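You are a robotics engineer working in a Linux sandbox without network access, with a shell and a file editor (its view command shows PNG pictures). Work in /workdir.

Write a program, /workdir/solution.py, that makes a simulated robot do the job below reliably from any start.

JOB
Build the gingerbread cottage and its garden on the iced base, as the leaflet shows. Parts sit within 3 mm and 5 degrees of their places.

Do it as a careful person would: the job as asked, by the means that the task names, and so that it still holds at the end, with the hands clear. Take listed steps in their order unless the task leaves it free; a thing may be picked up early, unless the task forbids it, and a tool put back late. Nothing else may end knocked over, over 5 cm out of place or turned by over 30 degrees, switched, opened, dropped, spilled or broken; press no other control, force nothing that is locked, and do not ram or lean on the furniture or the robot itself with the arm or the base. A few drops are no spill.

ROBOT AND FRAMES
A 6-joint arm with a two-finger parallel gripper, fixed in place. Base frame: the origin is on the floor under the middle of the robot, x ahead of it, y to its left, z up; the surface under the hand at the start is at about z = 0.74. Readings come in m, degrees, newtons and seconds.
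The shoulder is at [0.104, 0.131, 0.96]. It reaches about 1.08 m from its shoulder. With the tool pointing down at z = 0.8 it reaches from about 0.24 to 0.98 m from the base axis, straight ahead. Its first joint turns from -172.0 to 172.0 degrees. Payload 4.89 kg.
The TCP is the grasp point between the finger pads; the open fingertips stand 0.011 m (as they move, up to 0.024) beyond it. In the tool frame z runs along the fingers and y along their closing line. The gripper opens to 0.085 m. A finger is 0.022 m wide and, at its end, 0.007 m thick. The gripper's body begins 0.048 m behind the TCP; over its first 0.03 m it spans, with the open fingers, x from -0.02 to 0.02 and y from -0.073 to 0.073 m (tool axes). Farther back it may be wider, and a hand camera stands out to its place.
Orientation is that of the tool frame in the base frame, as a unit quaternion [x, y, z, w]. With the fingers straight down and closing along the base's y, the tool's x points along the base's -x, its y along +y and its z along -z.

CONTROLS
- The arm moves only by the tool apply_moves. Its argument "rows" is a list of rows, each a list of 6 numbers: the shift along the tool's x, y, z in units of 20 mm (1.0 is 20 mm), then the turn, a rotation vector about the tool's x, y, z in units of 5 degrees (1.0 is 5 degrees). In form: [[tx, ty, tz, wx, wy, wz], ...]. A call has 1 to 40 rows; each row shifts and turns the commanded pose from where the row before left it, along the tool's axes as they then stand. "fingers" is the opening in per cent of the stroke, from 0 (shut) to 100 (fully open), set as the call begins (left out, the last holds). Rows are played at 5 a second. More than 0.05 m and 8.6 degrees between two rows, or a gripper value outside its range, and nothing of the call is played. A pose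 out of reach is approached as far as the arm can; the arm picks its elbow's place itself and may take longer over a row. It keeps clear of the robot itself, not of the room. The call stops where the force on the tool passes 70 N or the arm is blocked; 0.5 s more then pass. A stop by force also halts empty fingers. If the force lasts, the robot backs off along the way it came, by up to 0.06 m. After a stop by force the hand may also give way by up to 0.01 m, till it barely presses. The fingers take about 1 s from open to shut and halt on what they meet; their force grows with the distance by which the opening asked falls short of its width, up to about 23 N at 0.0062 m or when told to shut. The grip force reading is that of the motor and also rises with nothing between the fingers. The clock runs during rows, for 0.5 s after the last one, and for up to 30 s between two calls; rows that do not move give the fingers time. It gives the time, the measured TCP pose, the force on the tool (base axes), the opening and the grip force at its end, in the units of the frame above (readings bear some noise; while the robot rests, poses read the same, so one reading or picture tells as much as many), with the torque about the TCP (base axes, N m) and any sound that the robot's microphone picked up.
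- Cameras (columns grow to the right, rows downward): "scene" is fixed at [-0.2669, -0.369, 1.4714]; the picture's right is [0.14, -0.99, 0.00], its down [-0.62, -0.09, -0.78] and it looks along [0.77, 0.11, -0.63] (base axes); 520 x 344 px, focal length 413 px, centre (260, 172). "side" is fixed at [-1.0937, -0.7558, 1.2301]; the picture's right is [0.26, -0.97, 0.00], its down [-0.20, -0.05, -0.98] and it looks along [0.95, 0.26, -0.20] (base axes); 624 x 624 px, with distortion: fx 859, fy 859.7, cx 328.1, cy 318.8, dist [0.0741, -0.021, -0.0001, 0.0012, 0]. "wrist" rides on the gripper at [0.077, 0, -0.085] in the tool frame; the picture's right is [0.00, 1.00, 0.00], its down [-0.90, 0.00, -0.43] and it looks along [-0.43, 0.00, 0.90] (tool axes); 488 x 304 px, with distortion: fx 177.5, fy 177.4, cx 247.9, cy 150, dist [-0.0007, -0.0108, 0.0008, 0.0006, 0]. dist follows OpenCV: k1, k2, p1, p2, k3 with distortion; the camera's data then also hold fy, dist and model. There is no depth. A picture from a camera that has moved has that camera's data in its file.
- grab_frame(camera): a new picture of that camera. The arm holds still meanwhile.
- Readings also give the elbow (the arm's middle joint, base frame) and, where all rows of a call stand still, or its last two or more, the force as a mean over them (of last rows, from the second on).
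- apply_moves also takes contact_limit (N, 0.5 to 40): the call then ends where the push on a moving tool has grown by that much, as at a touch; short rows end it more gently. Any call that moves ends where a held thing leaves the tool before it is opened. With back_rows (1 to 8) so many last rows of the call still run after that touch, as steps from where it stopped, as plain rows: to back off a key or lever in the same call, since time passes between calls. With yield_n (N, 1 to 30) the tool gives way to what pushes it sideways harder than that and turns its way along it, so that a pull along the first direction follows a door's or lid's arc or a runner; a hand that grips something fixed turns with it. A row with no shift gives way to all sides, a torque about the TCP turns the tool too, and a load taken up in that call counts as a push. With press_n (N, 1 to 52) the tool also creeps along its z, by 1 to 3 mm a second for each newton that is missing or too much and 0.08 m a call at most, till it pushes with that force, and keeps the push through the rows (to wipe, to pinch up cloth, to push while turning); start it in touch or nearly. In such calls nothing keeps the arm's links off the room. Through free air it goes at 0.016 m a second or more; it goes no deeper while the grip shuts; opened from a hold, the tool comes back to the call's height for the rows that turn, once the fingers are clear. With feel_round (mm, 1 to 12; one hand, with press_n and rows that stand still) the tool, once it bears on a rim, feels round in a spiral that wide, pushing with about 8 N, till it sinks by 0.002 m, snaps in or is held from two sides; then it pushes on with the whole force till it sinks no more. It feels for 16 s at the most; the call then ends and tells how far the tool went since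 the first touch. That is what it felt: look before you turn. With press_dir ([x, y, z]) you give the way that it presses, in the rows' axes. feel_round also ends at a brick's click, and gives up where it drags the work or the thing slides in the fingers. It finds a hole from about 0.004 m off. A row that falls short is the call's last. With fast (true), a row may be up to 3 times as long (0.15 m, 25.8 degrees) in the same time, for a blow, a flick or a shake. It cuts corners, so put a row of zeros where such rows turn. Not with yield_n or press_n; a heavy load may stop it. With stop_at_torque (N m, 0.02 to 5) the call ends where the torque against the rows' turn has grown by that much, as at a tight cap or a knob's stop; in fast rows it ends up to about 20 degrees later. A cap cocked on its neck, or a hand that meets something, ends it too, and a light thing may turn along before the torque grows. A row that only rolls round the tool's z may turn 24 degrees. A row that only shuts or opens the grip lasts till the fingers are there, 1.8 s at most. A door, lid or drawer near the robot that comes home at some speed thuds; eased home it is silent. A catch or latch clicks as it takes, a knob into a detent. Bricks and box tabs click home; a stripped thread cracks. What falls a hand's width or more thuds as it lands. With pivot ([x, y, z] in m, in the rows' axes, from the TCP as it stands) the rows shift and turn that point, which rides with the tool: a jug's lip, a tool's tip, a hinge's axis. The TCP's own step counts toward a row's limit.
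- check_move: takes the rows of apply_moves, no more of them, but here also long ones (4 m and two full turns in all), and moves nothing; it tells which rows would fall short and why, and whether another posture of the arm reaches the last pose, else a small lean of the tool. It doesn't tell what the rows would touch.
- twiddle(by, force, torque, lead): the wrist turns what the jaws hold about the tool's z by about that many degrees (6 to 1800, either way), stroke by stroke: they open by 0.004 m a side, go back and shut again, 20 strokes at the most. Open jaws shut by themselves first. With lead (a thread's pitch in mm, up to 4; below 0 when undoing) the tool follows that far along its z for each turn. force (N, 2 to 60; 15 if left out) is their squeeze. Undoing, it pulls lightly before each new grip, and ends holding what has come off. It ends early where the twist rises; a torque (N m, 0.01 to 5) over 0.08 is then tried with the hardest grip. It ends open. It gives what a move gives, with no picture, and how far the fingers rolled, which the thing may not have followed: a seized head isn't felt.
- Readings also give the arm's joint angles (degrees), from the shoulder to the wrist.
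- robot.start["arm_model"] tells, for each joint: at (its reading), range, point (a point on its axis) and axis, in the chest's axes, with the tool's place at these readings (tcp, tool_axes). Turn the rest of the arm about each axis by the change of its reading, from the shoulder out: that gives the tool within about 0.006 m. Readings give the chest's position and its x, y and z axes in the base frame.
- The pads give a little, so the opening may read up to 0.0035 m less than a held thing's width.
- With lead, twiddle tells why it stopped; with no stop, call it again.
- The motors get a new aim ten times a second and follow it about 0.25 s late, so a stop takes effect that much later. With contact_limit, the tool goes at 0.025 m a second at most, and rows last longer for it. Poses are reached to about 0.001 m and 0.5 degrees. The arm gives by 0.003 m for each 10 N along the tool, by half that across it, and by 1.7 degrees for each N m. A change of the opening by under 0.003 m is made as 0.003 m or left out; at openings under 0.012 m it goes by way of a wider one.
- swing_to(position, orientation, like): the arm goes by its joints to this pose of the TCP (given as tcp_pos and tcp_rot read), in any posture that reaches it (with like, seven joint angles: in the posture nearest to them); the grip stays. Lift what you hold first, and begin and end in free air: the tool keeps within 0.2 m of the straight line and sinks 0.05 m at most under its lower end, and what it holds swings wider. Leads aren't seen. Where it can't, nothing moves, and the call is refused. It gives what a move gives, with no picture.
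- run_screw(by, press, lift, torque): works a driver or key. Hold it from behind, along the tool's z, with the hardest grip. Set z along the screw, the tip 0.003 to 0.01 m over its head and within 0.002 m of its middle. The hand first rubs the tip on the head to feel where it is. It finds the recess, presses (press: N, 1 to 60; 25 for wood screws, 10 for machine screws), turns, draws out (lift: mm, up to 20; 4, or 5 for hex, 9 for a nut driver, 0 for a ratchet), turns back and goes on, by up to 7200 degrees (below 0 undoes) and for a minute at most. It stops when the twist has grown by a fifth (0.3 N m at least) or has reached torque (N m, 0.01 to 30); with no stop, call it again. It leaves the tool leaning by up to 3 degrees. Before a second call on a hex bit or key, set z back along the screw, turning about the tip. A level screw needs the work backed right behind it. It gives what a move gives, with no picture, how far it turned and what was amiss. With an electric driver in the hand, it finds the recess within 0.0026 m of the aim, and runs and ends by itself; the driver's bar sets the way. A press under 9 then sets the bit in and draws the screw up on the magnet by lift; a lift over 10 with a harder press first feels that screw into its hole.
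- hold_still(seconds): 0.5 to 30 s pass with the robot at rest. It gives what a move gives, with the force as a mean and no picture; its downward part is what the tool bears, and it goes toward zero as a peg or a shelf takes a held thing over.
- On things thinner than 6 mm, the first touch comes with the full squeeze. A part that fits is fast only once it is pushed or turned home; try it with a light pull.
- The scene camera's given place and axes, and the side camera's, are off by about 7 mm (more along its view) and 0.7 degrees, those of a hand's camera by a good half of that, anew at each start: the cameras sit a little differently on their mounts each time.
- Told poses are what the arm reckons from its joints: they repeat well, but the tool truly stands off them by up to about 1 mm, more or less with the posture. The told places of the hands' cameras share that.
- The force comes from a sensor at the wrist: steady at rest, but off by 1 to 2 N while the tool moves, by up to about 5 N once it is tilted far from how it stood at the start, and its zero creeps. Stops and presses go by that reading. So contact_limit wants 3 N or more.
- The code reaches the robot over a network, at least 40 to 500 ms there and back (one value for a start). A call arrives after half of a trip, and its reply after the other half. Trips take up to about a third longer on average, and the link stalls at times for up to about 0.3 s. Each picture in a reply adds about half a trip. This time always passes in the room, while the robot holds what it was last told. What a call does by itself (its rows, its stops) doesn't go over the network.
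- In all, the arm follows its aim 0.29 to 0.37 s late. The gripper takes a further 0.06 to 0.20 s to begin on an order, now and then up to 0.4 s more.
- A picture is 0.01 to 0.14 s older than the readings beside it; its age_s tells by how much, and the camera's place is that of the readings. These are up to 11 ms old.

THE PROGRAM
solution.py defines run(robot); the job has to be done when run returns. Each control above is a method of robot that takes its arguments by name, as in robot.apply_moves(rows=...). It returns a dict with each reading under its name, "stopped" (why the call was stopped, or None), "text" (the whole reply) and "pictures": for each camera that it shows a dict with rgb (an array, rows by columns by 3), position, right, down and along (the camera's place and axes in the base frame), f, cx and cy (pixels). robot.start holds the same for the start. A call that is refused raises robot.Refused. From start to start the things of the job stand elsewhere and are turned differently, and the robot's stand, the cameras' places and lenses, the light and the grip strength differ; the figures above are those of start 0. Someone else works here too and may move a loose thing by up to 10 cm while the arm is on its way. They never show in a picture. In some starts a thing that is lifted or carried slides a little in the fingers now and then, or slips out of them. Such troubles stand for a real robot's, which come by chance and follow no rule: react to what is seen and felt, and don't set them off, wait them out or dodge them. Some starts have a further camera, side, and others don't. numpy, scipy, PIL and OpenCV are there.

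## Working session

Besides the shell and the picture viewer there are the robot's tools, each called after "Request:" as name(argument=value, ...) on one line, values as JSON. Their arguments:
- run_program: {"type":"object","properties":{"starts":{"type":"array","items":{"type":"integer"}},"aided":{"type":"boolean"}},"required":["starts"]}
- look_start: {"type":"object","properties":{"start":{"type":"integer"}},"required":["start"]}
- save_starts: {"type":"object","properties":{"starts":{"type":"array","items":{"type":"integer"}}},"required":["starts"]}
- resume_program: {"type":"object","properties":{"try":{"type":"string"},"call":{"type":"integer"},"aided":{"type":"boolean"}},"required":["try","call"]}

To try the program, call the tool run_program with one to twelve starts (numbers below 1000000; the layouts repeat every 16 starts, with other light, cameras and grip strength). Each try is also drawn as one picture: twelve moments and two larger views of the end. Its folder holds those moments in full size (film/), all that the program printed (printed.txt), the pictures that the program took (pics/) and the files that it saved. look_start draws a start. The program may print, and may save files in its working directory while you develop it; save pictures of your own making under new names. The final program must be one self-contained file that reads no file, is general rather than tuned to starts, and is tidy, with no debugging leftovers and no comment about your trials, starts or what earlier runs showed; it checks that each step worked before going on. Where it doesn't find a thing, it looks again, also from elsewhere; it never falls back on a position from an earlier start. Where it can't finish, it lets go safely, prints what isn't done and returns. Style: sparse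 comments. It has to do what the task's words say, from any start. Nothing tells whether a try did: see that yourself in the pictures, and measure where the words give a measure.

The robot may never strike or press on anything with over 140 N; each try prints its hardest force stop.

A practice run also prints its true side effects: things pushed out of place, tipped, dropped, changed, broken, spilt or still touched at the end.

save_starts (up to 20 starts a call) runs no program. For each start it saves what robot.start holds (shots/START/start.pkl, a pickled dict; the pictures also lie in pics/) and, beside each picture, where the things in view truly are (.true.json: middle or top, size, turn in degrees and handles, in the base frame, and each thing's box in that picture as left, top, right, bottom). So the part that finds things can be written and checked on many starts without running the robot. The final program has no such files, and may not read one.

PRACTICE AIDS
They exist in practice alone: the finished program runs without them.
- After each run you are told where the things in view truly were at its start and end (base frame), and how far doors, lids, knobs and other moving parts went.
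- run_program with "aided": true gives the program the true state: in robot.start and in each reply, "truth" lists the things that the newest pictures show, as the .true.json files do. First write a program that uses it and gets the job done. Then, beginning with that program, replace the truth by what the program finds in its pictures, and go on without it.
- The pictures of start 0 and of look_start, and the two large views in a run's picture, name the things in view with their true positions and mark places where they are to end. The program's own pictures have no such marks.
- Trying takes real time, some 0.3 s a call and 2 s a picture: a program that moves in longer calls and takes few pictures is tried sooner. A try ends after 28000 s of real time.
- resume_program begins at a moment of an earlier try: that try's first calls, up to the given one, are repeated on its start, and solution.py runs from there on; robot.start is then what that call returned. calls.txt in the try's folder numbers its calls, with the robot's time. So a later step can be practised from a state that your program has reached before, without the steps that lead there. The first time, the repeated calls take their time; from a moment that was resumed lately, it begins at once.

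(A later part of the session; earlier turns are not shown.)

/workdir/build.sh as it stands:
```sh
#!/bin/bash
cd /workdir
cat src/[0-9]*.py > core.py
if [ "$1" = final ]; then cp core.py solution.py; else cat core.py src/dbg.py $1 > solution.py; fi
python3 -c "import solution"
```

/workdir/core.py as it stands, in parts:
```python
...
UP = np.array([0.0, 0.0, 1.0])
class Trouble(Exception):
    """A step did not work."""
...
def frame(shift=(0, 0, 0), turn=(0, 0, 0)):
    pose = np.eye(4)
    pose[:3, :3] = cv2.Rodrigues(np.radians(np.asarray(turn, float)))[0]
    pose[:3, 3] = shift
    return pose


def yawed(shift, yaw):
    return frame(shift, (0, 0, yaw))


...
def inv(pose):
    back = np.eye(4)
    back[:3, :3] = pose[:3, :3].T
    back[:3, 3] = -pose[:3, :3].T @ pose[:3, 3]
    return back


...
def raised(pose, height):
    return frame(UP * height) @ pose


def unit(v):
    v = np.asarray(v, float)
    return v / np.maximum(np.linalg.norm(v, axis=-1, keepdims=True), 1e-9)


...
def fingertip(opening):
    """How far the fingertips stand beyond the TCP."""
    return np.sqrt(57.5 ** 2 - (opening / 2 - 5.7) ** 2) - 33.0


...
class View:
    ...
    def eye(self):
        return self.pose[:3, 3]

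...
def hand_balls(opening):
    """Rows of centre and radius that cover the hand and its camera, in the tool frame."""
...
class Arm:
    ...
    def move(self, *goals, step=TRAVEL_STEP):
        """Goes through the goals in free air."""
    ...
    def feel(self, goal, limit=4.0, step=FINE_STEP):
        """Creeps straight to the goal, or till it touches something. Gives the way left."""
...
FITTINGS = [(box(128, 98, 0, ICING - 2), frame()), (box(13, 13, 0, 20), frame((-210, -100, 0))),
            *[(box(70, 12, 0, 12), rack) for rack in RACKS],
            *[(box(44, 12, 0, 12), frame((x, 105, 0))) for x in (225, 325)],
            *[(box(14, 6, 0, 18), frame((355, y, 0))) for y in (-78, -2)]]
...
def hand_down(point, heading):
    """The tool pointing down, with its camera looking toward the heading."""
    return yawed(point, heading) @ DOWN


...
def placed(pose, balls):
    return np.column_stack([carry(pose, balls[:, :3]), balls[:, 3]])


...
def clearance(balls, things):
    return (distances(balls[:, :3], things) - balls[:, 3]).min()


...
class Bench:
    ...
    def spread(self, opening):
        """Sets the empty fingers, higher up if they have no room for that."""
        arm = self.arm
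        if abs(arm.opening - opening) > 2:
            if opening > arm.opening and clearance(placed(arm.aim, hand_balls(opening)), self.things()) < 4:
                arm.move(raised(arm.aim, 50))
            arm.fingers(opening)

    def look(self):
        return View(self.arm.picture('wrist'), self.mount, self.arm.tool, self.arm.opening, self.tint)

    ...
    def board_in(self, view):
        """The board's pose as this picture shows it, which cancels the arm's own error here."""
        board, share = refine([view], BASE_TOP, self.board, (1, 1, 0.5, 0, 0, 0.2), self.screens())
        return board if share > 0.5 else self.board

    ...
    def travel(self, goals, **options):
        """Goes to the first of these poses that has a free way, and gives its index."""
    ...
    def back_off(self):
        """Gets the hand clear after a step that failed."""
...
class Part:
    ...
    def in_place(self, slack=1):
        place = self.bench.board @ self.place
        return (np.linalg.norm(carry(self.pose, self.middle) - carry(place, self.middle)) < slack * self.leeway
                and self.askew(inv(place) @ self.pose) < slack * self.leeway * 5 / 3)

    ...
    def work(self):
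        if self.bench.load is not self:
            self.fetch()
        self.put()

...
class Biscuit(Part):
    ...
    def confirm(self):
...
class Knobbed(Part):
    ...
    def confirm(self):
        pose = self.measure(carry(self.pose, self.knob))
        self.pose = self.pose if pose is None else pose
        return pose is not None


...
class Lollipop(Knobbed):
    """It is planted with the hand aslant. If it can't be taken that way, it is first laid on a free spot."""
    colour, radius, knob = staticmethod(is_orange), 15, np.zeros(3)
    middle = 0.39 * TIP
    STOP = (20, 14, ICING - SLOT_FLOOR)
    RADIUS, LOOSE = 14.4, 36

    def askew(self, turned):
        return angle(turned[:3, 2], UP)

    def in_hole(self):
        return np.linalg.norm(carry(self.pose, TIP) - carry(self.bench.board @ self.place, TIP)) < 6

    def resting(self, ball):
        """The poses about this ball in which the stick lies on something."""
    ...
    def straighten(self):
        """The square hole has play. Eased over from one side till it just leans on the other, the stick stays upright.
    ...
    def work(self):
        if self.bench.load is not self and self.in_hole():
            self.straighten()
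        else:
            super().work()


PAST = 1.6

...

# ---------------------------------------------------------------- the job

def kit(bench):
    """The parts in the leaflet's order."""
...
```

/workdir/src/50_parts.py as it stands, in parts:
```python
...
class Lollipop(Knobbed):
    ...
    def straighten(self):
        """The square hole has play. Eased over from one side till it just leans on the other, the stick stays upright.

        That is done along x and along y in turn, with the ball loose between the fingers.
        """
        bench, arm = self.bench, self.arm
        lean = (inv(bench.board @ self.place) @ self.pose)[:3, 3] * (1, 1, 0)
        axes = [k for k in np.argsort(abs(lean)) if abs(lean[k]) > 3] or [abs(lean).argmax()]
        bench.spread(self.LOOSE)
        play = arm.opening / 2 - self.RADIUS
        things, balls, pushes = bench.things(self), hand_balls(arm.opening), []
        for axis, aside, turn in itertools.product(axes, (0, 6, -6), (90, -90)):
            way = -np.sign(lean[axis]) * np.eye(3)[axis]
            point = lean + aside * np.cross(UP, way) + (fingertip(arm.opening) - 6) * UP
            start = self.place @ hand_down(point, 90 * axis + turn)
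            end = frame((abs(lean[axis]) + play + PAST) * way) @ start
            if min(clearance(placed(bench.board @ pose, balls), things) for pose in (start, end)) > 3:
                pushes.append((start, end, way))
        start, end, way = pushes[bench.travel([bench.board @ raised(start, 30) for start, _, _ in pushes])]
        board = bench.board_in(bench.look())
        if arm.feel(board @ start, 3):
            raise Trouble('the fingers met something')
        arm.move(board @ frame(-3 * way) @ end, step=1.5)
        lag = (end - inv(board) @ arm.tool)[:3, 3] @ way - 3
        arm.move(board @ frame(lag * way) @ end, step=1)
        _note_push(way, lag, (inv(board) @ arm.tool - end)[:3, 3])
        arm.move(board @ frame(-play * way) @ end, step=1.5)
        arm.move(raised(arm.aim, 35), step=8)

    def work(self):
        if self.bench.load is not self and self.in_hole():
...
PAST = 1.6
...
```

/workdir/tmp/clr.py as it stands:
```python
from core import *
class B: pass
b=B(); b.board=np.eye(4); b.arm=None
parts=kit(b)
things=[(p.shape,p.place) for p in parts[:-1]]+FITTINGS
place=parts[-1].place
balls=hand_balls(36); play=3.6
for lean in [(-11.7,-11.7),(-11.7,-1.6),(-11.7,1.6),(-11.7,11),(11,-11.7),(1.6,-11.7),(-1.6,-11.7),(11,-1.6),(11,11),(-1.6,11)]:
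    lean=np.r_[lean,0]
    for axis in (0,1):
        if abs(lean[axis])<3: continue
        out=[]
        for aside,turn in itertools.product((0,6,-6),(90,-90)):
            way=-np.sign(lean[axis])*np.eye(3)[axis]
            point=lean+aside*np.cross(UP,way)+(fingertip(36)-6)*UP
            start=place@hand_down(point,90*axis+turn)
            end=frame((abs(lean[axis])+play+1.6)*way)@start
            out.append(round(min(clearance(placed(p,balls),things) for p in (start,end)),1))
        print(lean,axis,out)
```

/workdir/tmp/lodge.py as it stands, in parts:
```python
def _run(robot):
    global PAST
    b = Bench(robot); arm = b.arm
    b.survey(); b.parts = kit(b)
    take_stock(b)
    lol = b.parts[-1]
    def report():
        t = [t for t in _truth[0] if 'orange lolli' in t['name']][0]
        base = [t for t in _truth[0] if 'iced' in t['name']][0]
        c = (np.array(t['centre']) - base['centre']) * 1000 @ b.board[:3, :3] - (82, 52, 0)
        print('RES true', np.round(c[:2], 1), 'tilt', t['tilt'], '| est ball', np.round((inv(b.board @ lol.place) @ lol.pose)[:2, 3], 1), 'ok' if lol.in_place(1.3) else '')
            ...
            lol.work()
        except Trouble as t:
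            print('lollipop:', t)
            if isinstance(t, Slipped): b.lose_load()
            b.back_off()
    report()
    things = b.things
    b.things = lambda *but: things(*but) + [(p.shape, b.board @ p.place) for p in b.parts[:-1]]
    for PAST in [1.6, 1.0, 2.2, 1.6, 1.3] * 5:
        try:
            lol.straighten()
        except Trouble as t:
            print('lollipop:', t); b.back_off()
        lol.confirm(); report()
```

```bash
cd /workdir; python3 - <<'E'
p='tmp/clr.py'; s=open(p).read()
s=s.replace("for aside,turn in itertools.product((0,6,-6),(90,-90)):","for aside,turn in itertools.product((0,10,15,20,25),(90,)):")
s=s.replace("point=lean+aside*np.cross(UP,way)+(fingertip(36)-6)*UP","point=(fingertip(36)-6)*UP")
s=s.replace("start=place@hand_down(point,90*axis+turn)","start=place@frame(lean,aside*np.cross(UP,way))@hand_down(point,90*axis+turn)")
s=s.replace("out.append(round(","out.append('%.1f'%round(")
open(p,'w').write(s)
E
PYTHONPATH=.:$PYTHONPATH python3 tmp/clr.py
```

```text
[-11.7 -11.7   0. ] 0 ['1.2', '2.9', '3.5', '3.7', '4.3']
[-11.7 -11.7   0. ] 1 ['18.8', '19.9', '19.7', '19.5', '19.3']
[-11.7  -1.6   0. ] 0 ['1.2', '2.9', '3.5', '3.7', '4.3']
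[-11.7   1.6   0. ] 0 ['1.2', '2.9', '3.5', '3.7', '4.3']
[-11.7  11.    0. ] 0 ['5.1', '6.2', '6.6', '6.2', '6.2']
[-11.7  11.    0. ] 1 ['19.0', '16.3', '12.7', '6.0', '-0.2']
[ 11.  -11.7   0. ] 0 ['7.4', '4.2', '1.4', '-2.8', '-6.8']
[ 11.  -11.7   0. ] 1 ['19.1', '21.2', '21.9', '22.7', '23.6']
[  1.6 -11.7   0. ] 1 ['18.8', '20.8', '21.5', '22.3', '23.2']
[ -1.6 -11.7   0. ] 1 ['18.9', '20.8', '21.5', '22.3', '23.2']
[11.  -1.6  0. ] 0 ['7.4', '4.2', '1.4', '-2.8', '-6.8']
[11 11  0] 0 ['9.6', '5.8', '1.4', '-2.8', '-6.8']
[11 11  0] 1 ['21.0', '16.5', '13.0', '6.4', '0.5']
[-1.6 11.   0. ] 1 ['20.9', '16.4', '12.8', '6.1', '0.0']
```

```bash
cd /workdir; python3 - <<'E'
p='src/50_parts.py'; s=open(p).read()
s=s.replace("for axis, aside, turn in itertools.product(axes, (0, 6, -6), (90, -90)):","for axis, slant, turn in itertools.product(axes, (0, 15), (90, -90)):")
s=s.replace("""            point = lean + aside * np.cross(UP, way) + (fingertip(arm.opening) - 6) * UP
            start = self.place @ hand_down(point, 90 * axis + turn)
""","""            hand = hand_down((fingertip(arm.opening) - 6) * UP, 90 * axis + turn)
            start = self.place @ frame(lean + way, slant * np.cross(UP, way)) @ hand
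""")
s=s.replace("end = frame((abs(lean[axis]) + play + PAST) * way) @ start","end = frame((abs(lean[axis]) - 1 + play + PAST) * way) @ start")
s=s.replace("""        start, end, way = pushes[bench.travel([bench.board @ raised(start, 30) for start, _, _ in pushes])]""",
"""        start, end, way = pushes[bench.travel([bench.board @ start @ frame(-30 * UP) for start, _, _ in pushes])]""")
s=s.replace("arm.move(raised(arm.aim, 35), step=8)\n\n    def work","arm.move(arm.aim @ frame(-35 * UP), step=8)\n\n    def work")
open(p,'w').write(s)
E
./build.sh tmp/lodge.py; grep -n "def straighten" -A32 src/50_parts.py
```

```text
595:    def straighten(self):
596-        """The square hole has play. Eased over from one side till it just leans on the other, the stick stays upright.
597-
598-        That is done along x and along y in turn, with the ball loose between the fingers.
599-        """
600-        bench, arm = self.bench, self.arm
601-        lean = (inv(bench.board @ self.place) @ self.pose)[:3, 3] * (1, 1, 0)
602-        axes = [k for k in np.argsort(abs(lean)) if abs(lean[k]) > 3] or [abs(lean).argmax()]
603-        bench.spread(self.LOOSE)
604-        play = arm.opening / 2 - self.RADIUS
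605-        things, balls, pushes = bench.things(self), hand_balls(arm.opening), []
606-        for axis, slant, turn in itertools.product(axes, (0, 15), (90, -90)):
607-            way = -np.sign(lean[axis]) * np.eye(3)[axis]
608-            hand = hand_down((fingertip(arm.opening) - 6) * UP, 90 * axis + turn)
609-            start = self.place @ frame(lean + way, slant * np.cross(UP, way)) @ hand
610-            end = frame((abs(lean[axis]) - 1 + play + PAST) * way) @ start
611-            if min(clearance(placed(bench.board @ pose, balls), things) for pose in (start, end)) > 3:
612-                pushes.append((start, end, way))
613-        start, end, way = pushes[bench.travel([bench.board @ start @ frame(-30 * UP) for start, _, _ in pushes])]
614-        board = bench.board_in(bench.look())
615-        if arm.feel(board @ start, 3):
616-            raise Trouble('the fingers met something')
617-        arm.move(board @ frame(-3 * way) @ end, step=1.5)
618-        lag = (end - inv(board) @ arm.tool)[:3, 3] @ way - 3
619-        arm.move(board @ frame(lag * way) @ end, step=1)
620-        _note_push(way, lag, (inv(board) @ arm.tool - end)[:3, 3])
621-        arm.move(board @ frame(-play * way) @ end, step=1.5)
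622-        arm.move(arm.aim @ frame(-35 * UP), step=8)
623-
624-    def work(self):
625-        if self.bench.load is not self and self.in_hole():
626-            self.straighten()
627-        else:
```

Request:
run_program(starts=[21,25,24], aided=true)

```text
start 21: the program ran to its end; ended at 616 s after 341 calls; force stops 0; side effects: none; picture: runs/043_start21/film.png
truly, at the start (base frame, m): gingerbread wall middle [0.704, -0.138, 0.783], turned -135.0 degrees; gingerbread wall middle [0.753, -0.188, 0.783], turned -135.0 degrees; door gable middle [0.803, -0.237, 0.809], turned -135.0 degrees; window gable middle [0.852, -0.287, 0.809], turned -135.0 degrees; gingerbread roof middle [0.329, -0.527, 0.763], turned -45.0 degrees; gingerbread roof middle [0.399, -0.598, 0.763], turned -45.0 degrees; striped candy stick middle [0.283, -0.644, 0.77], turned -135.0 degrees; notched tree biscuit middle [0.477, -0.654, 0.791], turned -135.0 degrees; pointed tree biscuit middle [0.406, -0.725, 0.802], turned -135.0 degrees; orange lollipop middle [0.546, -0.215, 0.756], turned 75.0 degrees
truly, at the end (base frame, m): gingerbread wall middle [0.704, -0.138, 0.783], turned -135.0 degrees; gingerbread wall middle [0.753, -0.188, 0.783], turned -135.0 degrees; door gable middle [0.803, -0.237, 0.809], turned -135.0 degrees; window gable middle [0.852, -0.287, 0.809], turned -135.0 degrees; gingerbread roof middle [0.329, -0.527, 0.763], turned -45.0 degrees; gingerbread roof middle [0.399, -0.598, 0.763], turned -45.0 degrees; striped candy stick middle [0.283, -0.644, 0.77], turned -135.0 degrees; notched tree biscuit middle [0.477, -0.654, 0.791], turned -135.0 degrees; pointed tree biscuit middle [0.406, -0.725, 0.802], turned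 -135.0 degrees; orange lollipop middle [0.546, -0.512, 0.798], turned 120.0 degrees; iced cottage base middle [0.562, -0.421, 0.759], turned -135.0 degrees; grey biscuit board middle [0.562, -0.421, 0.755], turned -135.0 degrees
                                                                                                                                                                                                                                                                                                                                                                                                                                                                                                                                                                                                                                                                                                                                                                                                                                                                                                                                                                                                                                                                                                                                                                                                                                                                                                                                                                                                                                                                                                                                                                                                                                                                                                                                                                                                                                                                                                                                                                                                                                                                                                                                                                                                                                                          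                                                                                                                                                    
END t=616 cpu 25 views 103 not done: ['right wall', 'left wall', 'window gable', 'door gable', 'left roof', 'right roof', 'candy stick', 'notched tree', 'pointed tree', 'lollipop']

start 25: the program ran to its end; ended at 696 s after 354 calls; force stops 0; side effects: none; picture: runs/043_start25/film.png
truly, at the start (base frame, m): gingerbread wall middle [0.704, -0.067, 0.783], turned -135.0 degrees; gingerbread wall middle [0.753, -0.117, 0.783], turned -135.0 degrees; door gable middle [0.803, -0.166, 0.809], turned -135.0 degrees; window gable middle [0.852, -0.216, 0.809], turned -135.0 degrees; gingerbread roof middle [0.329, -0.456, 0.763], turned -45.0 degrees; gingerbread roof middle [0.4, -0.527, 0.763], turned -45.0 degrees; striped candy stick middle [0.283, -0.573, 0.77], turned -135.0 degrees; notched tree biscuit middle [0.477, -0.583, 0.791], turned -135.0 degrees; pointed tree biscuit middle [0.407, -0.654, 0.802], turned -135.0 degrees; orange lollipop middle [0.735, -0.242, 0.76], turned -150.0 degrees
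truly, at the end (base frame, m): gingerbread wall middle [0.704, -0.067, 0.783], turned -135.0 degrees; gingerbread wall middle [0.753, -0.117, 0.783], turned -135.0 degrees; door gable middle [0.803, -0.166, 0.809], turned -135.0 degrees; window gable middle [0.852, -0.216, 0.809], turned -135.0 degrees; gingerbread roof middle [0.329, -0.456, 0.763], turned -45.0 degrees; gingerbread roof middle [0.4, -0.527, 0.763], turned -45.0 degrees; striped candy stick middle [0.283, -0.573, 0.77], turned -135.0 degrees; notched tree biscuit middle [0.477, -0.583, 0.791], turned -135.0 degrees; pointed tree biscuit middle [0.407, -0.654, 0.802], turned -135.0 degrees; orange lollipop middle [0.54, -0.437, 0.798], turned 122.0 degrees; iced cottage base middle [0.562, -0.35, 0.759], turned -135.0 degrees; grey biscuit board middle [0.562, -0.35, 0.755], turned -135.0 degrees; cottage leaflet middle [0.88, -0.439, 0.873], turned -140.0 degrees
                                                                                                                                                                                                                                                                                                                                                                                                                                                                                                                                                                                                                                                                                                                                                                                                                                                                                                                                                                                                                                                                                                                                                                                                                                                                                                                                                                                                                                                                                                           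                                                                                                                                                                                                                                                                                                                                                                                                                                                                                                                                                                                                                                                                                                                                                                                                                                                                                                   
END t=696 cpu 27 views 106 not done: ['right wall', 'left wall', 'window gable', 'door gable', 'left roof', 'right roof', 'candy stick', 'notched tree', 'pointed tree', 'lollipop']

start 24: the program ran to its end; ended at 691 s after 342 calls; force stops 0; side effects: none; picture: runs/043_start24/film.png
truly, at the start (base frame, m): gingerbread wall middle [0.633, -0.138, 0.783], turned -135.0 degrees; gingerbread wall middle [0.682, -0.188, 0.783], turned -135.0 degrees; door gable middle [0.732, -0.237, 0.809], turned -135.0 degrees; window gable middle [0.781, -0.287, 0.809], turned -135.0 degrees; gingerbread roof middle [0.258, -0.527, 0.763], turned -45.0 degrees; gingerbread roof middle [0.329, -0.598, 0.763], turned -45.0 degrees; striped candy stick middle [0.212, -0.644, 0.77], turned -135.0 degrees; notched tree biscuit middle [0.406, -0.654, 0.791], turned -135.0 degrees; pointed tree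 biscuit middle [0.336, -0.725, 0.802], turned -135.0 degrees; orange lollipop middle [0.688, -0.359, 0.76], turned 62.0 degrees; iced cottage base middle [0.491, -0.421, 0.759], turned -135.0 degrees; grey biscuit board middle [0.491, -0.421, 0.755], turned -135.0 degrees
truly, at the end (base frame, m): gingerbread wall middle [0.633, -0.138, 0.783], turned -135.0 degrees; gingerbread wall middle [0.682, -0.188, 0.783], turned -135.0 degrees; door gable middle [0.732, -0.237, 0.809], turned -135.0 degrees; window gable middle [0.781, -0.287, 0.809], turned -135.0 degrees; gingerbread roof middle [0.258, -0.527, 0.763], turned -45.0 degrees; gingerbread roof middle [0.319, -0.64, 0.763], turned -45.0 degrees; striped candy stick middle [0.212, -0.644, 0.77], turned -135.0 degrees; notched tree biscuit middle [0.406, -0.654, 0.791], turned -135.0 degrees; pointed tree biscuit middle [0.336, -0.725, 0.802], turned -135.0 degrees; orange lollipop middle [0.469, -0.516, 0.798], turned -60.0 degrees; iced cottage base middle [0.491, -0.421, 0.759], turned -135.0 degrees; grey biscuit board middle [0.491, -0.421, 0.755], turned -135.0 degrees
                                                                                                                                                                                                                                                                                                                                                                                                                                                                                                                                                                                                                                                                                                                                                                                                                                                                                                                                                                                                                                                                                                                                                                                                                                                                                          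                                                                                                                                                                                                                                                                                                                                                                                                                                                                                                                                                                                                                                                                                                                                                                                                                                                                                                                                                                                                                                                                                                                    
END t=691 cpu 26 views 103 not done: ['right wall', 'left wall', 'window gable', 'door gable', 'left roof', 'right roof', 'candy stick', 'notched tree', 'pointed tree', 'lollipop']
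```

```bash
cd /workdir; for s in 21 25 24; do echo == $s; grep -E "^RES|^lollipop|PUSH|Trace" runs/043_start$s/printed.txt | sed 's/  PUSH/PUSH/' | awk '/^PUSH/{p=$0; next} {print p " => " $0; p=""}' | sed 's/way //; s/miss \[[^]]*\]//; s/RES //; s/  */ /g'; done
```

```text
== 21
 => true [ 5.6 -2.3] tilt 10 | est ball [10.2 -3.2] 
PUSH [0. 1.] past 1.6 lag 0.28 along -0.02 => true [4.9 1.2] tilt 10 | est ball [9.9 2.1] 
PUSH [-1. -0.] past 1.0 lag 0.23 along -0.68 => true [-1.5 6.1] tilt 10 | est ball [-2.3 10. ] 
PUSH [-0. -1.] past 2.2 lag -0.62 along -0.89 => true [-6.4 -1.7] tilt 10 | est ball [-10.7 -1.7] 
PUSH [1. 0.] past 1.6 lag -0.84 along -0.04 => true [-0.1 -6.6] tilt 11 | est ball [ -0.5 -11.8] 
PUSH [0. 1.] past 1.3 lag -0.37 along 0.27 => true [-6.4 1.2] tilt 11 | est ball [-10.8 1.5] 
PUSH [1. 0.] past 1.6 lag -0.80 along -0.58 => true [-0.1 6.1] tilt 11 | est ball [-0.2 11.1] 
PUSH [-0. -1.] past 1.0 lag 0.22 along -0.67 => true [-6.4 -0.2] tilt 10 | est ball [-10.7 -1.2] 
PUSH [1. 0.] past 2.2 lag -0.43 along -0.44 => true [ 0.6 -0.2] tilt 0 | est ball [ 0.4 -0.6] ok
PUSH [0. 1.] past 1.6 lag 0.16 along 0.30 => true [0.6 6.8] tilt 11 | est ball [ 0.7 11.2] 
PUSH [-0. -1.] past 1.3 lag -0.14 along 0.04 => true [-0.1 -6.6] tilt 11 | est ball [ 0.7 -11.7] 
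PUSH [0. 1.] past 1.6 lag 0.16 along 0.94 => true [-6.4 5.4] tilt 13 | est ball [-10.7 8.3] 
PUSH [-0. -1.] past 1.0 lag -0.78 along -0.38 => true [-6.4 -0.2] tilt 10 | est ball [-10.5 -0.2] 
PUSH [1. 0.] past 2.2 lag -0.13 along -0.54 => true [ 0.6 -0.2] tilt 1 | est ball [ 1.4 -1.6] ok
PUSH [0. 1.] past 1.6 lag -0.72 along -0.58 => true [-6.4 2.6] tilt 11 | est ball [-10.7 4.3] 
PUSH [-0. -1.] past 1.3 lag 0.31 along 0.08 => true [-6.4 -0.2] tilt 11 | est ball [-10.8 -1.3] 
PUSH [1. 0.] past 1.6 lag -0.66 along -1.14 => true [-0.1 -6.6] tilt 11 | est ball [ -0.6 -11.8] 
PUSH [0. 1.] past 1.0 lag -0.57 along -0.95 => true [-7.1 0.5] tilt 11 | est ball [-11. 0.1] 
PUSH [1. 0.] past 2.2 lag -0.85 along -0.09 => true [ 2.8 -6.6] tilt 12 | est ball [ 4.1 -11.5] 
PUSH [-1. -0.] past 1.6 lag 0.07 along -0.31 => true [-1.5 -6.6] tilt 12 | est ball [ -3.1 -11.8] 
PUSH [1. 0.] past 1.3 lag -0.82 along -1.05 => true [-1.5 -6.6] tilt 11 | est ball [ -1.3 -11.6] 
PUSH [0. 1.] past 1.6 lag 0.80 along 0.65 => true [-6.4 1.2] tilt 11 | est ball [-10.7 2.4] 
PUSH [1. 0.] past 1.0 lag 0.33 along 0.56 => true [-0.1 6.1] tilt 11 | est ball [ 0.3 11.1] 
PUSH [-0. -1.] past 2.2 lag 0.54 along 0.07 => true [-6.4 -1.7] tilt 11 | est ball [-10.7 -2.3] 
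PUSH [1. 0.] past 1.6 lag -0.46 along -0.35 => true [-0.1 -6.6] tilt 11 | est ball [ -0.3 -11.6] 
PUSH [0. 1.] past 1.3 lag -0.14 along 0.25 => true [-6.4 1.2] tilt 11 | est ball [-10.8 1.4] 
== 25
 => true [ 3.1 -5.7] tilt 10 | est ball [ 5.2 -10.4] 
PUSH [-1. -0.] past 1.6 lag 0.10 along 0.22 => true [-1.9 -6.4] tilt 10 | est ball [ -3.2 -10.6] 
PUSH [1. 0.] past 1.0 lag 0.74 along 0.85 => true [ 0.9 -6.4] tilt 9 | est ball [ 1.5 -10.6] 
PUSH [0. 1.] past 2.2 lag 0.75 along 0.42 => true [5.9 1.3] tilt 10 | est ball [9.8 2. ] 
PUSH [-1. -0.] past 1.6 lag -0.42 along -0.17 => true [-1.8 4.9] tilt 9 | est ball [-2.4 8.9] 
PUSH [-0. -1.] past 1.3 lag -0.20 along 0.10 => true [-4.7 -2.2] tilt 9 | est ball [-9.3 -4. ] 
PUSH [0. 1.] past 1.6 lag 0.46 along 0.36 => true [-5.4 -0. ] tilt 9 | est ball [-9.3 -0.2] 
PUSH [1. 0.] past 1.0 lag 0.15 along -0.32 => true [0.3 5.6] tilt 10 | est ball [0.1 9.3] 
PUSH [-0. -1.] past 2.2 lag -0.39 along -0.06 => true [-6.1 -2.2] tilt 10 | est ball [-9.8 -4.3] 
PUSH [0. 1.] past 1.6 lag 0.29 along -0.53 => true [-6.1 -0.7] tilt 10 | est ball [-10.5 -0.8] 
PUSH [1. 0.] past 1.3 lag 0.60 along 0.00 => true [1. 6.3] tilt 10 | est ball [ 0.5 10.2] 
PUSH [-0. -1.] past 1.6 lag -0.42 along -0.67 => true [ 1.7 -1.5] tilt 2 | est ball [ 1.9 -2.9] 
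PUSH [0. 1.] past 1.0 lag 0.83 along 0.56 => true [-6.8 1.4] tilt 11 | est ball [-10.9 2.1] 
PUSH [1. 0.] past 2.2 lag 1.00 along 0.80 => true [1. 6.3] tilt 11 | est ball [ 2.2 10.8] 
PUSH [-0. -1.] past 1.6 lag 0.07 along 0.40 => true [ 6.6 -2.2] tilt 11 | est ball [11.7 -3.8] 
PUSH [0. 1.] past 1.3 lag -0.13 along -0.68 => true [ 6.6 -0.8] tilt 11 | est ball [11.5 -1.5] 
PUSH [-1. -0.] past 1.6 lag 0.67 along 0.43 => true [-6.1 -0.7] tilt 10 | est ball [-10.8 -1.1] 
PUSH [1. 0.] past 1.0 lag 0.86 along 0.39 => true [ 1.7 -7.1] tilt 11 | est ball [ 2.8 -12.2] 
PUSH [0. 1.] past 2.2 lag 1.05 along 1.18 => true [6.6 0.6] tilt 11 | est ball [11.6 1.2] 
PUSH [-1. -0.] past 1.6 lag -0.91 along -0.32 => true [-1.8 6.3] tilt 11 | est ball [-1.9 10.2] 
 => lollipop: the fingers met something
 => true [-1.8 6.3] tilt 11 | est ball [-3. 10.5] 
PUSH [1. 0.] past 1.6 lag -0.56 along -0.61 => true [-0.4 6.3] tilt 11 | est ball [ 0.3 10.4] 
PUSH [-0. -1.] past 1.0 lag -0.22 along 0.54 => true [-1.9 -6.4] tilt 12 | est ball [ -2.8 -12.5] 
PUSH [0. 1.] past 2.2 lag 0.22 along 0.38 => true [-6.1 0.7] tilt 11 | est ball [-10.8 0.4] 
PUSH [1. 0.] past 1.6 lag 0.51 along -0.05 => true [1. 6.3] tilt 11 | est ball [ 0.8 10.8] 
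PUSH [-0. -1.] past 1.3 lag 0.62 along 0.26 => true [-4.7 -6.4] tilt 14 | est ball [ -8.1 -12.3] 
== 24
 => true [ 5.2 -3.6] tilt 11 | est ball [10. -6.] 
PUSH [0. 1.] past 1.6 lag -0.58 along -0.44 => true [5.9 1.3] tilt 10 | est ball [10.4 1.7] 
PUSH [-1. -0.] past 1.0 lag -0.55 along 0.24 => true [-1.8 6.3] tilt 10 | est ball [-2.1 10. ] 
PUSH [-0. -1.] past 2.2 lag 0.21 along 0.04 => true [-6.8 -1.4] tilt 10 | est ball [-10.1 -2.1] 
PUSH [1. 0.] past 1.6 lag 0.24 along 0.30 => true [ 0.2 -7.1] tilt 11 | est ball [ 1.4 -12.1] 
PUSH [0. 1.] past 1.3 lag 0.10 along 0.72 => true [6.7 3.4] tilt 12 | est ball [11.7 5.3] 
PUSH [-0. -1.] past 1.6 lag -0.58 along -0.02 => true [ 6.6 -0.8] tilt 11 | est ball [11.8 -1.6] 
PUSH [-1. -0.] past 1.0 lag -0.62 along -0.76 => true [ 0.3 -2.9] tilt 4 | est ball [ 1.5 -4.1] 
PUSH [0. 1.] past 2.2 lag 0.40 along 0.35 => true [5.9 1.3] tilt 11 | est ball [12. 2.6] 
PUSH [-1. -0.] past 1.6 lag 0.27 along 0.34 => true [-1.8 6.3] tilt 11 | est ball [-2.7 10.7] 
PUSH [-0. -1.] past 1.3 lag 1.01 along 0.72 => true [-6.8 -1.4] tilt 11 | est ball [-10.5 -2.2] 
PUSH [1. 0.] past 1.6 lag 0.28 along -0.17 => true [ 0.2 -7.1] tilt 11 | est ball [ 0.6 -12.1] 
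PUSH [0. 1.] past 1.0 lag 0.46 along 0.15 => true [1. 6.3] tilt 11 | est ball [ 0.9 10.6] 
PUSH [-0. -1.] past 2.2 lag -0.71 along -0.03 => true [ 6.6 -3.6] tilt 12 | est ball [11.4 -6.2] 
PUSH [0. 1.] past 1.6 lag -0.38 along -0.01 => true [6.6 0.6] tilt 11 | est ball [11.8 1.7] 
PUSH [-1. -0.] past 1.3 lag -0.69 along -0.75 => true [-1.8 6.3] tilt 11 | est ball [-1.6 10.8] 
PUSH [-0. -1.] past 1.6 lag 0.73 along 0.22 => true [-6.1 -3.6] tilt 11 | est ball [-10.3 -5.1] 
PUSH [0. 1.] past 1.0 lag 0.63 along 0.61 => true [-6.1 0.7] tilt 11 | est ball [-10.7 1.5] 
PUSH [1. 0.] past 2.2 lag 0.55 along 0.13 => true [1. 6.3] tilt 11 | est ball [ 1.8 10.7] 
PUSH [-0. -1.] past 1.6 lag 0.07 along -0.03 => true [ 1.7 -1.5] tilt 2 | est ball [ 3.2 -1.9] 
PUSH [-1. -0.] past 1.3 lag -0.42 along -0.39 => true [-3.2 6.3] tilt 12 | est ball [-4.5 10.7] 
PUSH [1. 0.] past 1.6 lag 0.42 along -0.59 => true [0.3 5.6] tilt 11 | est ball [ 0.7 10.7] 
PUSH [-0. -1.] past 1.0 lag -0.24 along -0.43 => true [ 6.6 -0.8] tilt 11 | est ball [11.7 -1.1] 
PUSH [-1. -0.] past 2.2 lag -0.66 along -0.64 => true [-6.8 -0. ] tilt 11 | est ball [-10.5 0.5] 
PUSH [1. 0.] past 1.6 lag 0.62 along 0.62 => true [1. 6.3] tilt 11 | est ball [ 1.3 10.9] 
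PUSH [-0. -1.] past 1.3 lag 0.08 along -0.18 => true [ 1. -0.8] tilt 0 | est ball [ 1. -1.1] ok
```

```bash
cd /workdir; for d in runs/041_start*; do echo == $d; awk '/== put lollipop/{printf "\nPUT "} /== straighten/{printf " | N "} /fit#.* LOLLIPOP/{ if (match($0,/at \[[^]]*\]/)) last=substr($0,RSTART+4,RLENGTH-5); split(last,a,", "); printf "(%.1f,%.1f)", a[1]-82, a[2]-52} /^lollipop:/{printf " [%s]", $0}' $d/printed.txt | grep PUT; done; ls runs | tail -60 | cut -c1-3 | uniq | tr '\n' ' '; grep -l "straighten" runs/*/printed.txt | tr '\n' ' '
```

```text
== runs/041_start12
PUT (10.5,-9.5) | N (-11.0,4.8) | N (-10.9,10.4) | N (6.4,-11.7) | N (11.2,-10.8) | N (0.5,-0.4)(0.4,-0.1)
== runs/041_start17
PUT (11.6,5.2) | N (11.4,10.6) | N (0.1,-0.9)(-0.1,-0.7)
== runs/041_start21
PUT (-10.2,-0.4) | N (-10.9,-10.4) | N (0.8,10.2) | N (8.8,10.7) | N (-10.6,-4.6) | N (-10.4,-10.4) | N (-10.9,-9.8) | N (-10.7,-7.5) | N  [lollipop: the fingers met something](-11.2,-8.3) | N  [lollipop: the fingers met something](-11.3,-12.0) | N (-10.9,-10.3) | N (0.2,-0.2)(0.3,0.1)
== runs/041_start22
PUT (127.8,-59.8)
PUT (-0.7,-0.1)(-0.4,-0.1)
== runs/041_start23
PUT (10.0,-3.9) | N (10.2,-9.9) | N (-0.7,0.2)(-0.7,0.4)
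== runs/041_start24
PUT (-9.7,6.4) | N (-10.6,10.5) | N (0.0,-0.6)(-0.4,-0.5)
== runs/041_start25
PUT (-10.5,-7.9) | N  [lollipop: the fingers met something]
== runs/041_start26
PUT (9.9,-3.3) | N (9.5,-9.1) | N (-2.9,9.4) | N (-9.3,9.2) | N (9.4,2.2) | N (9.5,9.1) | N (-2.0,-2.0)(-2.1,-2.0)
== runs/041_start27
PUT (-9.4,-4.6) | N (-9.6,-11.1) | N (-0.6,1.9)(-0.7,2.2)
== runs/041_start28
PUT (11.1,5.1) | N  [lollipop: the arm was stopped: stopped in row 3: the held thing left the tool; the commanded pose is now the measured one](10.4,9.7) | N (-0.5,-1.6)(-0.1,-1.6)
029 030 031 032 033 034 035 036 037 038 039 040 041 042 043 runs/030_start1/printed.txt runs/030_start4/printed.txt runs/030_start7/printed.txt runs/037_start10/printed.txt runs/037_start2/printed.txt runs/037_start3/printed.txt runs/037_start5/printed.txt runs/037_start6/printed.txt runs/037_start8/printed.txt runs/038_start11/printed.txt runs/038_start13/printed.txt runs/038_start14/printed.txt runs/038_start15/printed.txt runs/038_start16/printed.txt runs/041_start12/printed.txt runs/041_start17/printed.txt runs/041_start21/printed.txt runs/041_start23/printed.txt runs/041_start24/printed.txt runs/041_start25/printed.txt runs/041_start26/printed.txt runs/041_start27/printed.txt runs/041_start28/printed.txt runs/042_start21/printed.txt runs/042_start24/printed.txt runs/042_start25/printed.txt runs/043_start21/printed.txt runs/043_start24/printed.txt runs/043_start25/printed.txt 
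```

```bash
cd /workdir; python3 - <<'E'
p='src/50_parts.py'; s=open(p).read()
a=s.index("    def straighten(self):"); b=s.index("    def work(self):\n        if self.bench.load is not self and self.in_hole():")
new='''    def straighten(self):
        """The hole has play, so the stick leans. Two fingertips ease the ball over till it stands above the tip.

        Where the cottage is in their way, they first push the ball toward the back.
        """
        bench, arm = self.bench, self.arm
        lean = (inv(bench.board @ self.place) @ self.pose)[:3, 3] * (1, 1, 0)
        bench.spread(16)
        things, balls, pushes = bench.things(self), hand_balls(16), []
        for goal, turn in itertools.product(GOALS(lean), (0, 180)):
            way = unit(goal - lean)
            hand = hand_down((fingertip(16) - 8) * UP - BACK * way, np.degrees(np.arctan2(way[1], way[0])) + turn)
            path = [self.place @ frame(ball) @ hand for ball in (lean - 4 * way, goal, goal - 6 * way)]
            if min(clearance(placed(bench.board @ pose, balls), things) for pose in path) > 3:
                pushes.append(path)
        start, *rest = pushes[bench.travel([bench.board @ raised(path[0], 30) for path in pushes])]
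        board = bench.board_in(bench.look())
        if arm.feel(board @ start, 3):
            raise Trouble('the fingers met something')
        for pose in rest:
            arm.move(board @ pose, step=1.2)
            _note_push(lean, rest, pose, (inv(board) @ arm.tool - pose)[:3, 3])
        arm.move(raised(arm.aim, 35), step=8)

'''
s=s[:a]+new+s[b:]
s=s.replace("    RADIUS, LOOSE = 14.4, 36\n","")
a=s.index("PAST = 1.6"); b=s.index("# ---------------------------------------------------------------- the job")
s=s[:a]+'''BACK = 23.7


def GOALS(lean):
    return np.interp(lean, (-11, -1, 1, 11), (0.7, -0.7, 0.7, -0.7)), np.array([lean[0], 9.5, 0])


def _note_push(lean, rest, pose, miss):
    way = unit((rest[0] - rest[1])[:3, 3])
    if pose is rest[0]: print('  PUSH way', np.round(way[:2], 2), 'back', BACK, 'along %.2f side %.2f' % (miss @ way, miss @ np.cross(UP, way)))


'''+s[b:]
open(p,'w').write(s)
p='tmp/lodge.py'; s=open(p).read()
s=s.replace("global PAST","global BACK, GOALS")
s=s[:s.index("    for PAST in")]+'''    goals = GOALS
    for k, BACK in enumerate([23.7, 23, 24.4] * 12):
        try:
            GOALS = goals
            if lol.in_place(1.3):
                print('RES toppling')
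                GOALS = lambda lean: [np.array(g) for g in np.roll([(8., 7, 0), (-7, 8, 0), (5, -8, 0), (-8, -3, 0), (8, 0, 0)], k, 0)]
            lol.straighten()
        except Trouble as t:
            print('lollipop:', t); b.back_off()
        lol.confirm(); report()
'''
open(p,'w').write(s)
E
./build.sh tmp/lodge.py
cat > tmp/clr.py <<'E'
from core import *
class B: pass
b=B(); b.board=np.eye(4); b.arm=None
parts=kit(b)
things=[(p.shape,p.place) for p in parts[:-1]]+FITTINGS
place=parts[-1].place
balls=hand_balls(16)
for y in (11.5,8,5,2,-2,-5,-8,-11.5):
    row=[]
    for x in (-11.5,-8,-5,-2,2,5,8,11.5):
        lean=np.array([x,y,0.]); out=[]
        for goal in GOALS(lean):
            way = unit(goal - lean)
            c=[]
            for turn in (0,180):
                hand = hand_down((fingertip(16) - 8) * UP - BACK * way, np.degrees(np.arctan2(way[1], way[0])) + turn)
                path = [place @ frame(ball) @ hand for ball in (lean - 4 * way, goal, goal - 6 * way)]
                c.append(min(clearance(placed(p,balls),things) for p in path))
            out.append('%3.0f'%max(c))
        row.append('/'.join(out))
    print('%6.1f'%y,'  '.join(row))
E
PYTHONPATH=.:$PYTHONPATH python3 tmp/clr.py
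```

```text
  11.5   5/ 19   12/ 21   16/ 23   20/ 25   26/ 28   32/ 31   38/ 33   42/ 35
   8.0   0/ 11    7/ 13   14/ 14   19/ 16   28/ 18   36/ 20   43/ 22   46/ 25
   5.0   0/  9    3/ 12    8/ 14   18/ 16   31/ 18   43/ 20   46/ 22   41/ 24
   2.0  -4/  9   -4/ 12   -3/ 14   11/ 16   44/ 18   39/ 20   36/ 21   34/ 21
  -2.0   2/  8    4/ 11    2/ 14    3/ 16   21/ 18   27/ 18   28/ 18   29/ 18
  -5.0  -4/  7   -4/ 11    3/ 13   10/ 15   14/ 16   21/ 16   24/ 16   26/ 16
  -8.0  -4/  7    3/ 10   10/ 12   12/ 15   12/ 14   16/ 13   21/ 13   23/ 13
 -11.5   2/  6    8/ 10    6/ 12   12/ 13   10/ 12   11/ 11   17/ 11   20/ 11
```

```bash
cd /workdir; python3 - <<'E'
p='src/50_parts.py'; s=open(p).read()
s=s.replace("for goal, turn in itertools.product(GOALS(lean), (0, 180)):","for goal, swing, turn in itertools.product(GOALS(lean), (0, 15, -15), (0, 180)):")
s=s.replace("hand = hand_down((fingertip(16) - 8) * UP - BACK * way, np.degrees(np.arctan2(way[1], way[0])) + turn)",
"hand = yawed((0, 0, 0), np.degrees(np.arctan2(way[1], way[0])) + swing) @ hand_down((-BACK, 0, fingertip(16) - 8), turn)")
open(p,'w').write(s)
p='tmp/clr.py'; s=open(p).read()
s=s.replace("for turn in (0,180):","for swing,turn in itertools.product((0,15,-15),(0,180)):")
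s=s.replace("hand = hand_down((fingertip(16) - 8) * UP - BACK * way, np.degrees(np.arctan2(way[1], way[0])) + turn)",
"hand = yawed((0, 0, 0), np.degrees(np.arctan2(way[1], way[0])) + swing) @ hand_down((-BACK, 0, fingertip(16) - 8), turn)")
s=s.replace("(11.5,8,5,2,","(11.5,9.6,8,5,2,")
open(p,'w').write(s)
E
./build.sh tmp/lodge.py; PYTHONPATH=.:$PYTHONPATH python3 tmp/clr.py
```

```text
  11.5  11/ 25   16/ 27   20/ 29   26/ 31   33/ 34   39/ 37   44/ 39   45/ 42
   9.6   7/ 25   15/ 27   19/ 29   26/ 31   33/ 34   41/ 37   46/ 39   44/ 42
   8.0   5/ 14   11/ 16   18/ 17   25/ 19   34/ 22   43/ 24   45/ 25   46/ 25
   5.0   0/ 14    5/ 16   12/ 17   23/ 19   37/ 22   46/ 22   46/ 22   45/ 24
   2.0   1/ 14    1/ 16    4/ 17   13/ 19   46/ 20   47/ 20   43/ 21   41/ 21
  -2.0   2/ 13    4/ 16    4/ 16   10/ 16   24/ 18   31/ 18   33/ 18   34/ 20
  -5.0   2/ 13   -0/ 15    9/ 14   14/ 15   16/ 16   23/ 16   27/ 18   29/ 19
  -8.0   1/ 13    8/ 13   10/ 12   14/ 15   15/ 14   20/ 15   23/ 16   26/ 17
 -11.5   5/ 12    8/ 11    8/ 12   12/ 13   14/ 12   16/ 13   19/ 15   23/ 14
```

Request:
run_program(starts=[21,25,24], aided=true)

```text
start 21: the program ran to its end; ended at 1036 s after 436 calls; force stops 0; side effects: none; picture: runs/044_start21/film.png
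truly, at the start (base frame, m): gingerbread wall middle [0.704, -0.138, 0.783], turned -135.0 degrees; gingerbread wall middle [0.753, -0.188, 0.783], turned -135.0 degrees; door gable middle [0.803, -0.237, 0.809], turned -135.0 degrees; window gable middle [0.852, -0.287, 0.809], turned -135.0 degrees; gingerbread roof middle [0.329, -0.527, 0.763], turned -45.0 degrees; gingerbread roof middle [0.399, -0.598, 0.763], turned -45.0 degrees; striped candy stick middle [0.283, -0.644, 0.77], turned -135.0 degrees; notched tree biscuit middle [0.477, -0.654, 0.791], turned -135.0 degrees; pointed tree biscuit middle [0.406, -0.725, 0.802], turned -135.0 degrees; orange lollipop middle [0.546, -0.215, 0.756], turned 75.0 degrees
truly, at the end (base frame, m): gingerbread wall middle [0.704, -0.138, 0.783], turned -135.0 degrees; gingerbread wall middle [0.753, -0.188, 0.783], turned -135.0 degrees; door gable middle [0.803, -0.237, 0.809], turned -135.0 degrees; window gable middle [0.852, -0.287, 0.809], turned -135.0 degrees; gingerbread roof middle [0.329, -0.527, 0.763], turned -45.0 degrees; gingerbread roof middle [0.399, -0.598, 0.763], turned -45.0 degrees; striped candy stick middle [0.283, -0.644, 0.77], turned -135.0 degrees; notched tree biscuit middle [0.477, -0.654, 0.791], turned -135.0 degrees; pointed tree biscuit middle [0.406, -0.725, 0.802], turned -135.0 degrees; orange lollipop middle [0.545, -0.521, 0.798], turned 120.0 degrees; iced cottage base middle [0.562, -0.421, 0.759], turned -135.0 degrees; grey biscuit board middle [0.562, -0.421, 0.755], turned -135.0 degrees
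                                                                                                                                                                                                                                                                                                                                                                                                                                                                                                                                                                                                                                                                                                                                                                                                                                                                                                                                                                                                                                                                                                                                                                                                                                                                                                                                                                                                                                                                                                                                                                                                                                                                                                                                                                                                                                                                                                                                                                                                                                                                                                                                                                                                                                                                                                                                                                                                             
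END t=1036 cpu 36 views 136 not done: ['right wall', 'left wall', 'window gable', 'door gable', 'left roof', 'right roof', 'candy stick', 'notched tree', 'pointed tree', 'lollipop']

start 25: the program ran to its end; ended at 1085 s after 451 calls; force stops 0; side effects: none; picture: runs/044_start25/film.png
truly, at the start (base frame, m): gingerbread wall middle [0.704, -0.067, 0.783], turned -135.0 degrees; gingerbread wall middle [0.753, -0.117, 0.783], turned -135.0 degrees; door gable middle [0.803, -0.166, 0.809], turned -135.0 degrees; window gable middle [0.852, -0.216, 0.809], turned -135.0 degrees; gingerbread roof middle [0.329, -0.456, 0.763], turned -45.0 degrees; gingerbread roof middle [0.4, -0.527, 0.763], turned -45.0 degrees; striped candy stick middle [0.283, -0.573, 0.77], turned -135.0 degrees; notched tree biscuit middle [0.477, -0.583, 0.791], turned -135.0 degrees; pointed tree biscuit middle [0.407, -0.654, 0.802], turned -135.0 degrees; orange lollipop middle [0.735, -0.242, 0.76], turned -150.0 degrees
truly, at the end (base frame, m): gingerbread wall middle [0.704, -0.067, 0.783], turned -135.0 degrees; gingerbread wall middle [0.753, -0.117, 0.783], turned -135.0 degrees; door gable middle [0.803, -0.166, 0.809], turned -135.0 degrees; window gable middle [0.852, -0.216, 0.809], turned -135.0 degrees; gingerbread roof middle [0.329, -0.456, 0.763], turned -45.0 degrees; gingerbread roof middle [0.4, -0.527, 0.763], turned -45.0 degrees; striped candy stick middle [0.283, -0.573, 0.77], turned -135.0 degrees; notched tree biscuit middle [0.477, -0.583, 0.791], turned -135.0 degrees; pointed tree biscuit middle [0.407, -0.654, 0.802], turned -135.0 degrees; orange lollipop middle [0.54, -0.453, 0.798], turned 151.0 degrees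; iced cottage base middle [0.562, -0.35, 0.759], turned -135.0 degrees; grey biscuit board middle [0.562, -0.35, 0.755], turned -135.0 degrees; cottage leaflet middle [0.88, -0.439, 0.873], turned -140.0 degrees
                                                                                                                                                                                                                                                                                                                                                                                                                                                                                                                                                                                                                                                                                                                                                                                                                                                                                                                                                                                                                                                                                                                                                                                                                                                                                                                                                                                                                                                                                                                                                                                                                                                                                                                                                                                                                                                                                                                                                                                                                                                                                                                                                                                                                                                                           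                                                                                                                                  
END t=1085 cpu 37 views 139 not done: ['right wall', 'left wall', 'window gable', 'door gable', 'left roof', 'right roof', 'candy stick', 'notched tree', 'pointed tree', 'lollipop']

start 24: the program ran to its end; ended at 1081 s after 436 calls; force stops 0; side effects: none; picture: runs/044_start24/film.png
truly, at the start (base frame, m): gingerbread wall middle [0.633, -0.138, 0.783], turned -135.0 degrees; gingerbread wall middle [0.682, -0.188, 0.783], turned -135.0 degrees; door gable middle [0.732, -0.237, 0.809], turned -135.0 degrees; window gable middle [0.781, -0.287, 0.809], turned -135.0 degrees; gingerbread roof middle [0.258, -0.527, 0.763], turned -45.0 degrees; gingerbread roof middle [0.329, -0.598, 0.763], turned -45.0 degrees; striped candy stick middle [0.212, -0.644, 0.77], turned -135.0 degrees; notched tree biscuit middle [0.406, -0.654, 0.791], turned -135.0 degrees; pointed tree biscuit middle [0.336, -0.725, 0.802], turned -135.0 degrees; orange lollipop middle [0.688, -0.359, 0.76], turned 62.0 degrees; iced cottage base middle [0.491, -0.421, 0.759], turned -135.0 degrees; grey biscuit board middle [0.491, -0.421, 0.755], turned -135.0 degrees
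truly, at the end (base frame, m): gingerbread wall middle [0.633, -0.138, 0.783], turned -135.0 degrees; gingerbread wall middle [0.682, -0.188, 0.783], turned -135.0 degrees; door gable middle [0.732, -0.237, 0.809], turned -135.0 degrees; window gable middle [0.781, -0.287, 0.809], turned -135.0 degrees; gingerbread roof middle [0.258, -0.527, 0.763], turned -45.0 degrees; gingerbread roof middle [0.329, -0.598, 0.763], turned -45.0 degrees; striped candy stick middle [0.212, -0.644, 0.77], turned -135.0 degrees; notched tree biscuit middle [0.406, -0.654, 0.791], turned -135.0 degrees; pointed tree biscuit middle [0.336, -0.725, 0.802], turned -135.0 degrees; orange lollipop middle [0.475, -0.52, 0.798], turned 120.0 degrees; iced cottage base middle [0.491, -0.421, 0.759], turned -135.0 degrees; grey biscuit board middle [0.491, -0.421, 0.755], turned -135.0 degrees
                                                                                                                                                                                                                                                                                                                                                                                                                                                                                                                                                                                                                                                                                                                                                                                                                                                                                                                                                                                                                                                                                                                                                                                                                                                                                                                                                                                                                                                                                                                                                                            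                                                                                                                                                                                                                                                                                                                                                                                                                                                                                                                                                                                                                                                                                                                                                                                                                                 
END t=1081 cpu 38 views 136 not done: ['right wall', 'left wall', 'window gable', 'door gable', 'left roof', 'right roof', 'candy stick', 'notched tree', 'pointed tree', 'lollipop']
```

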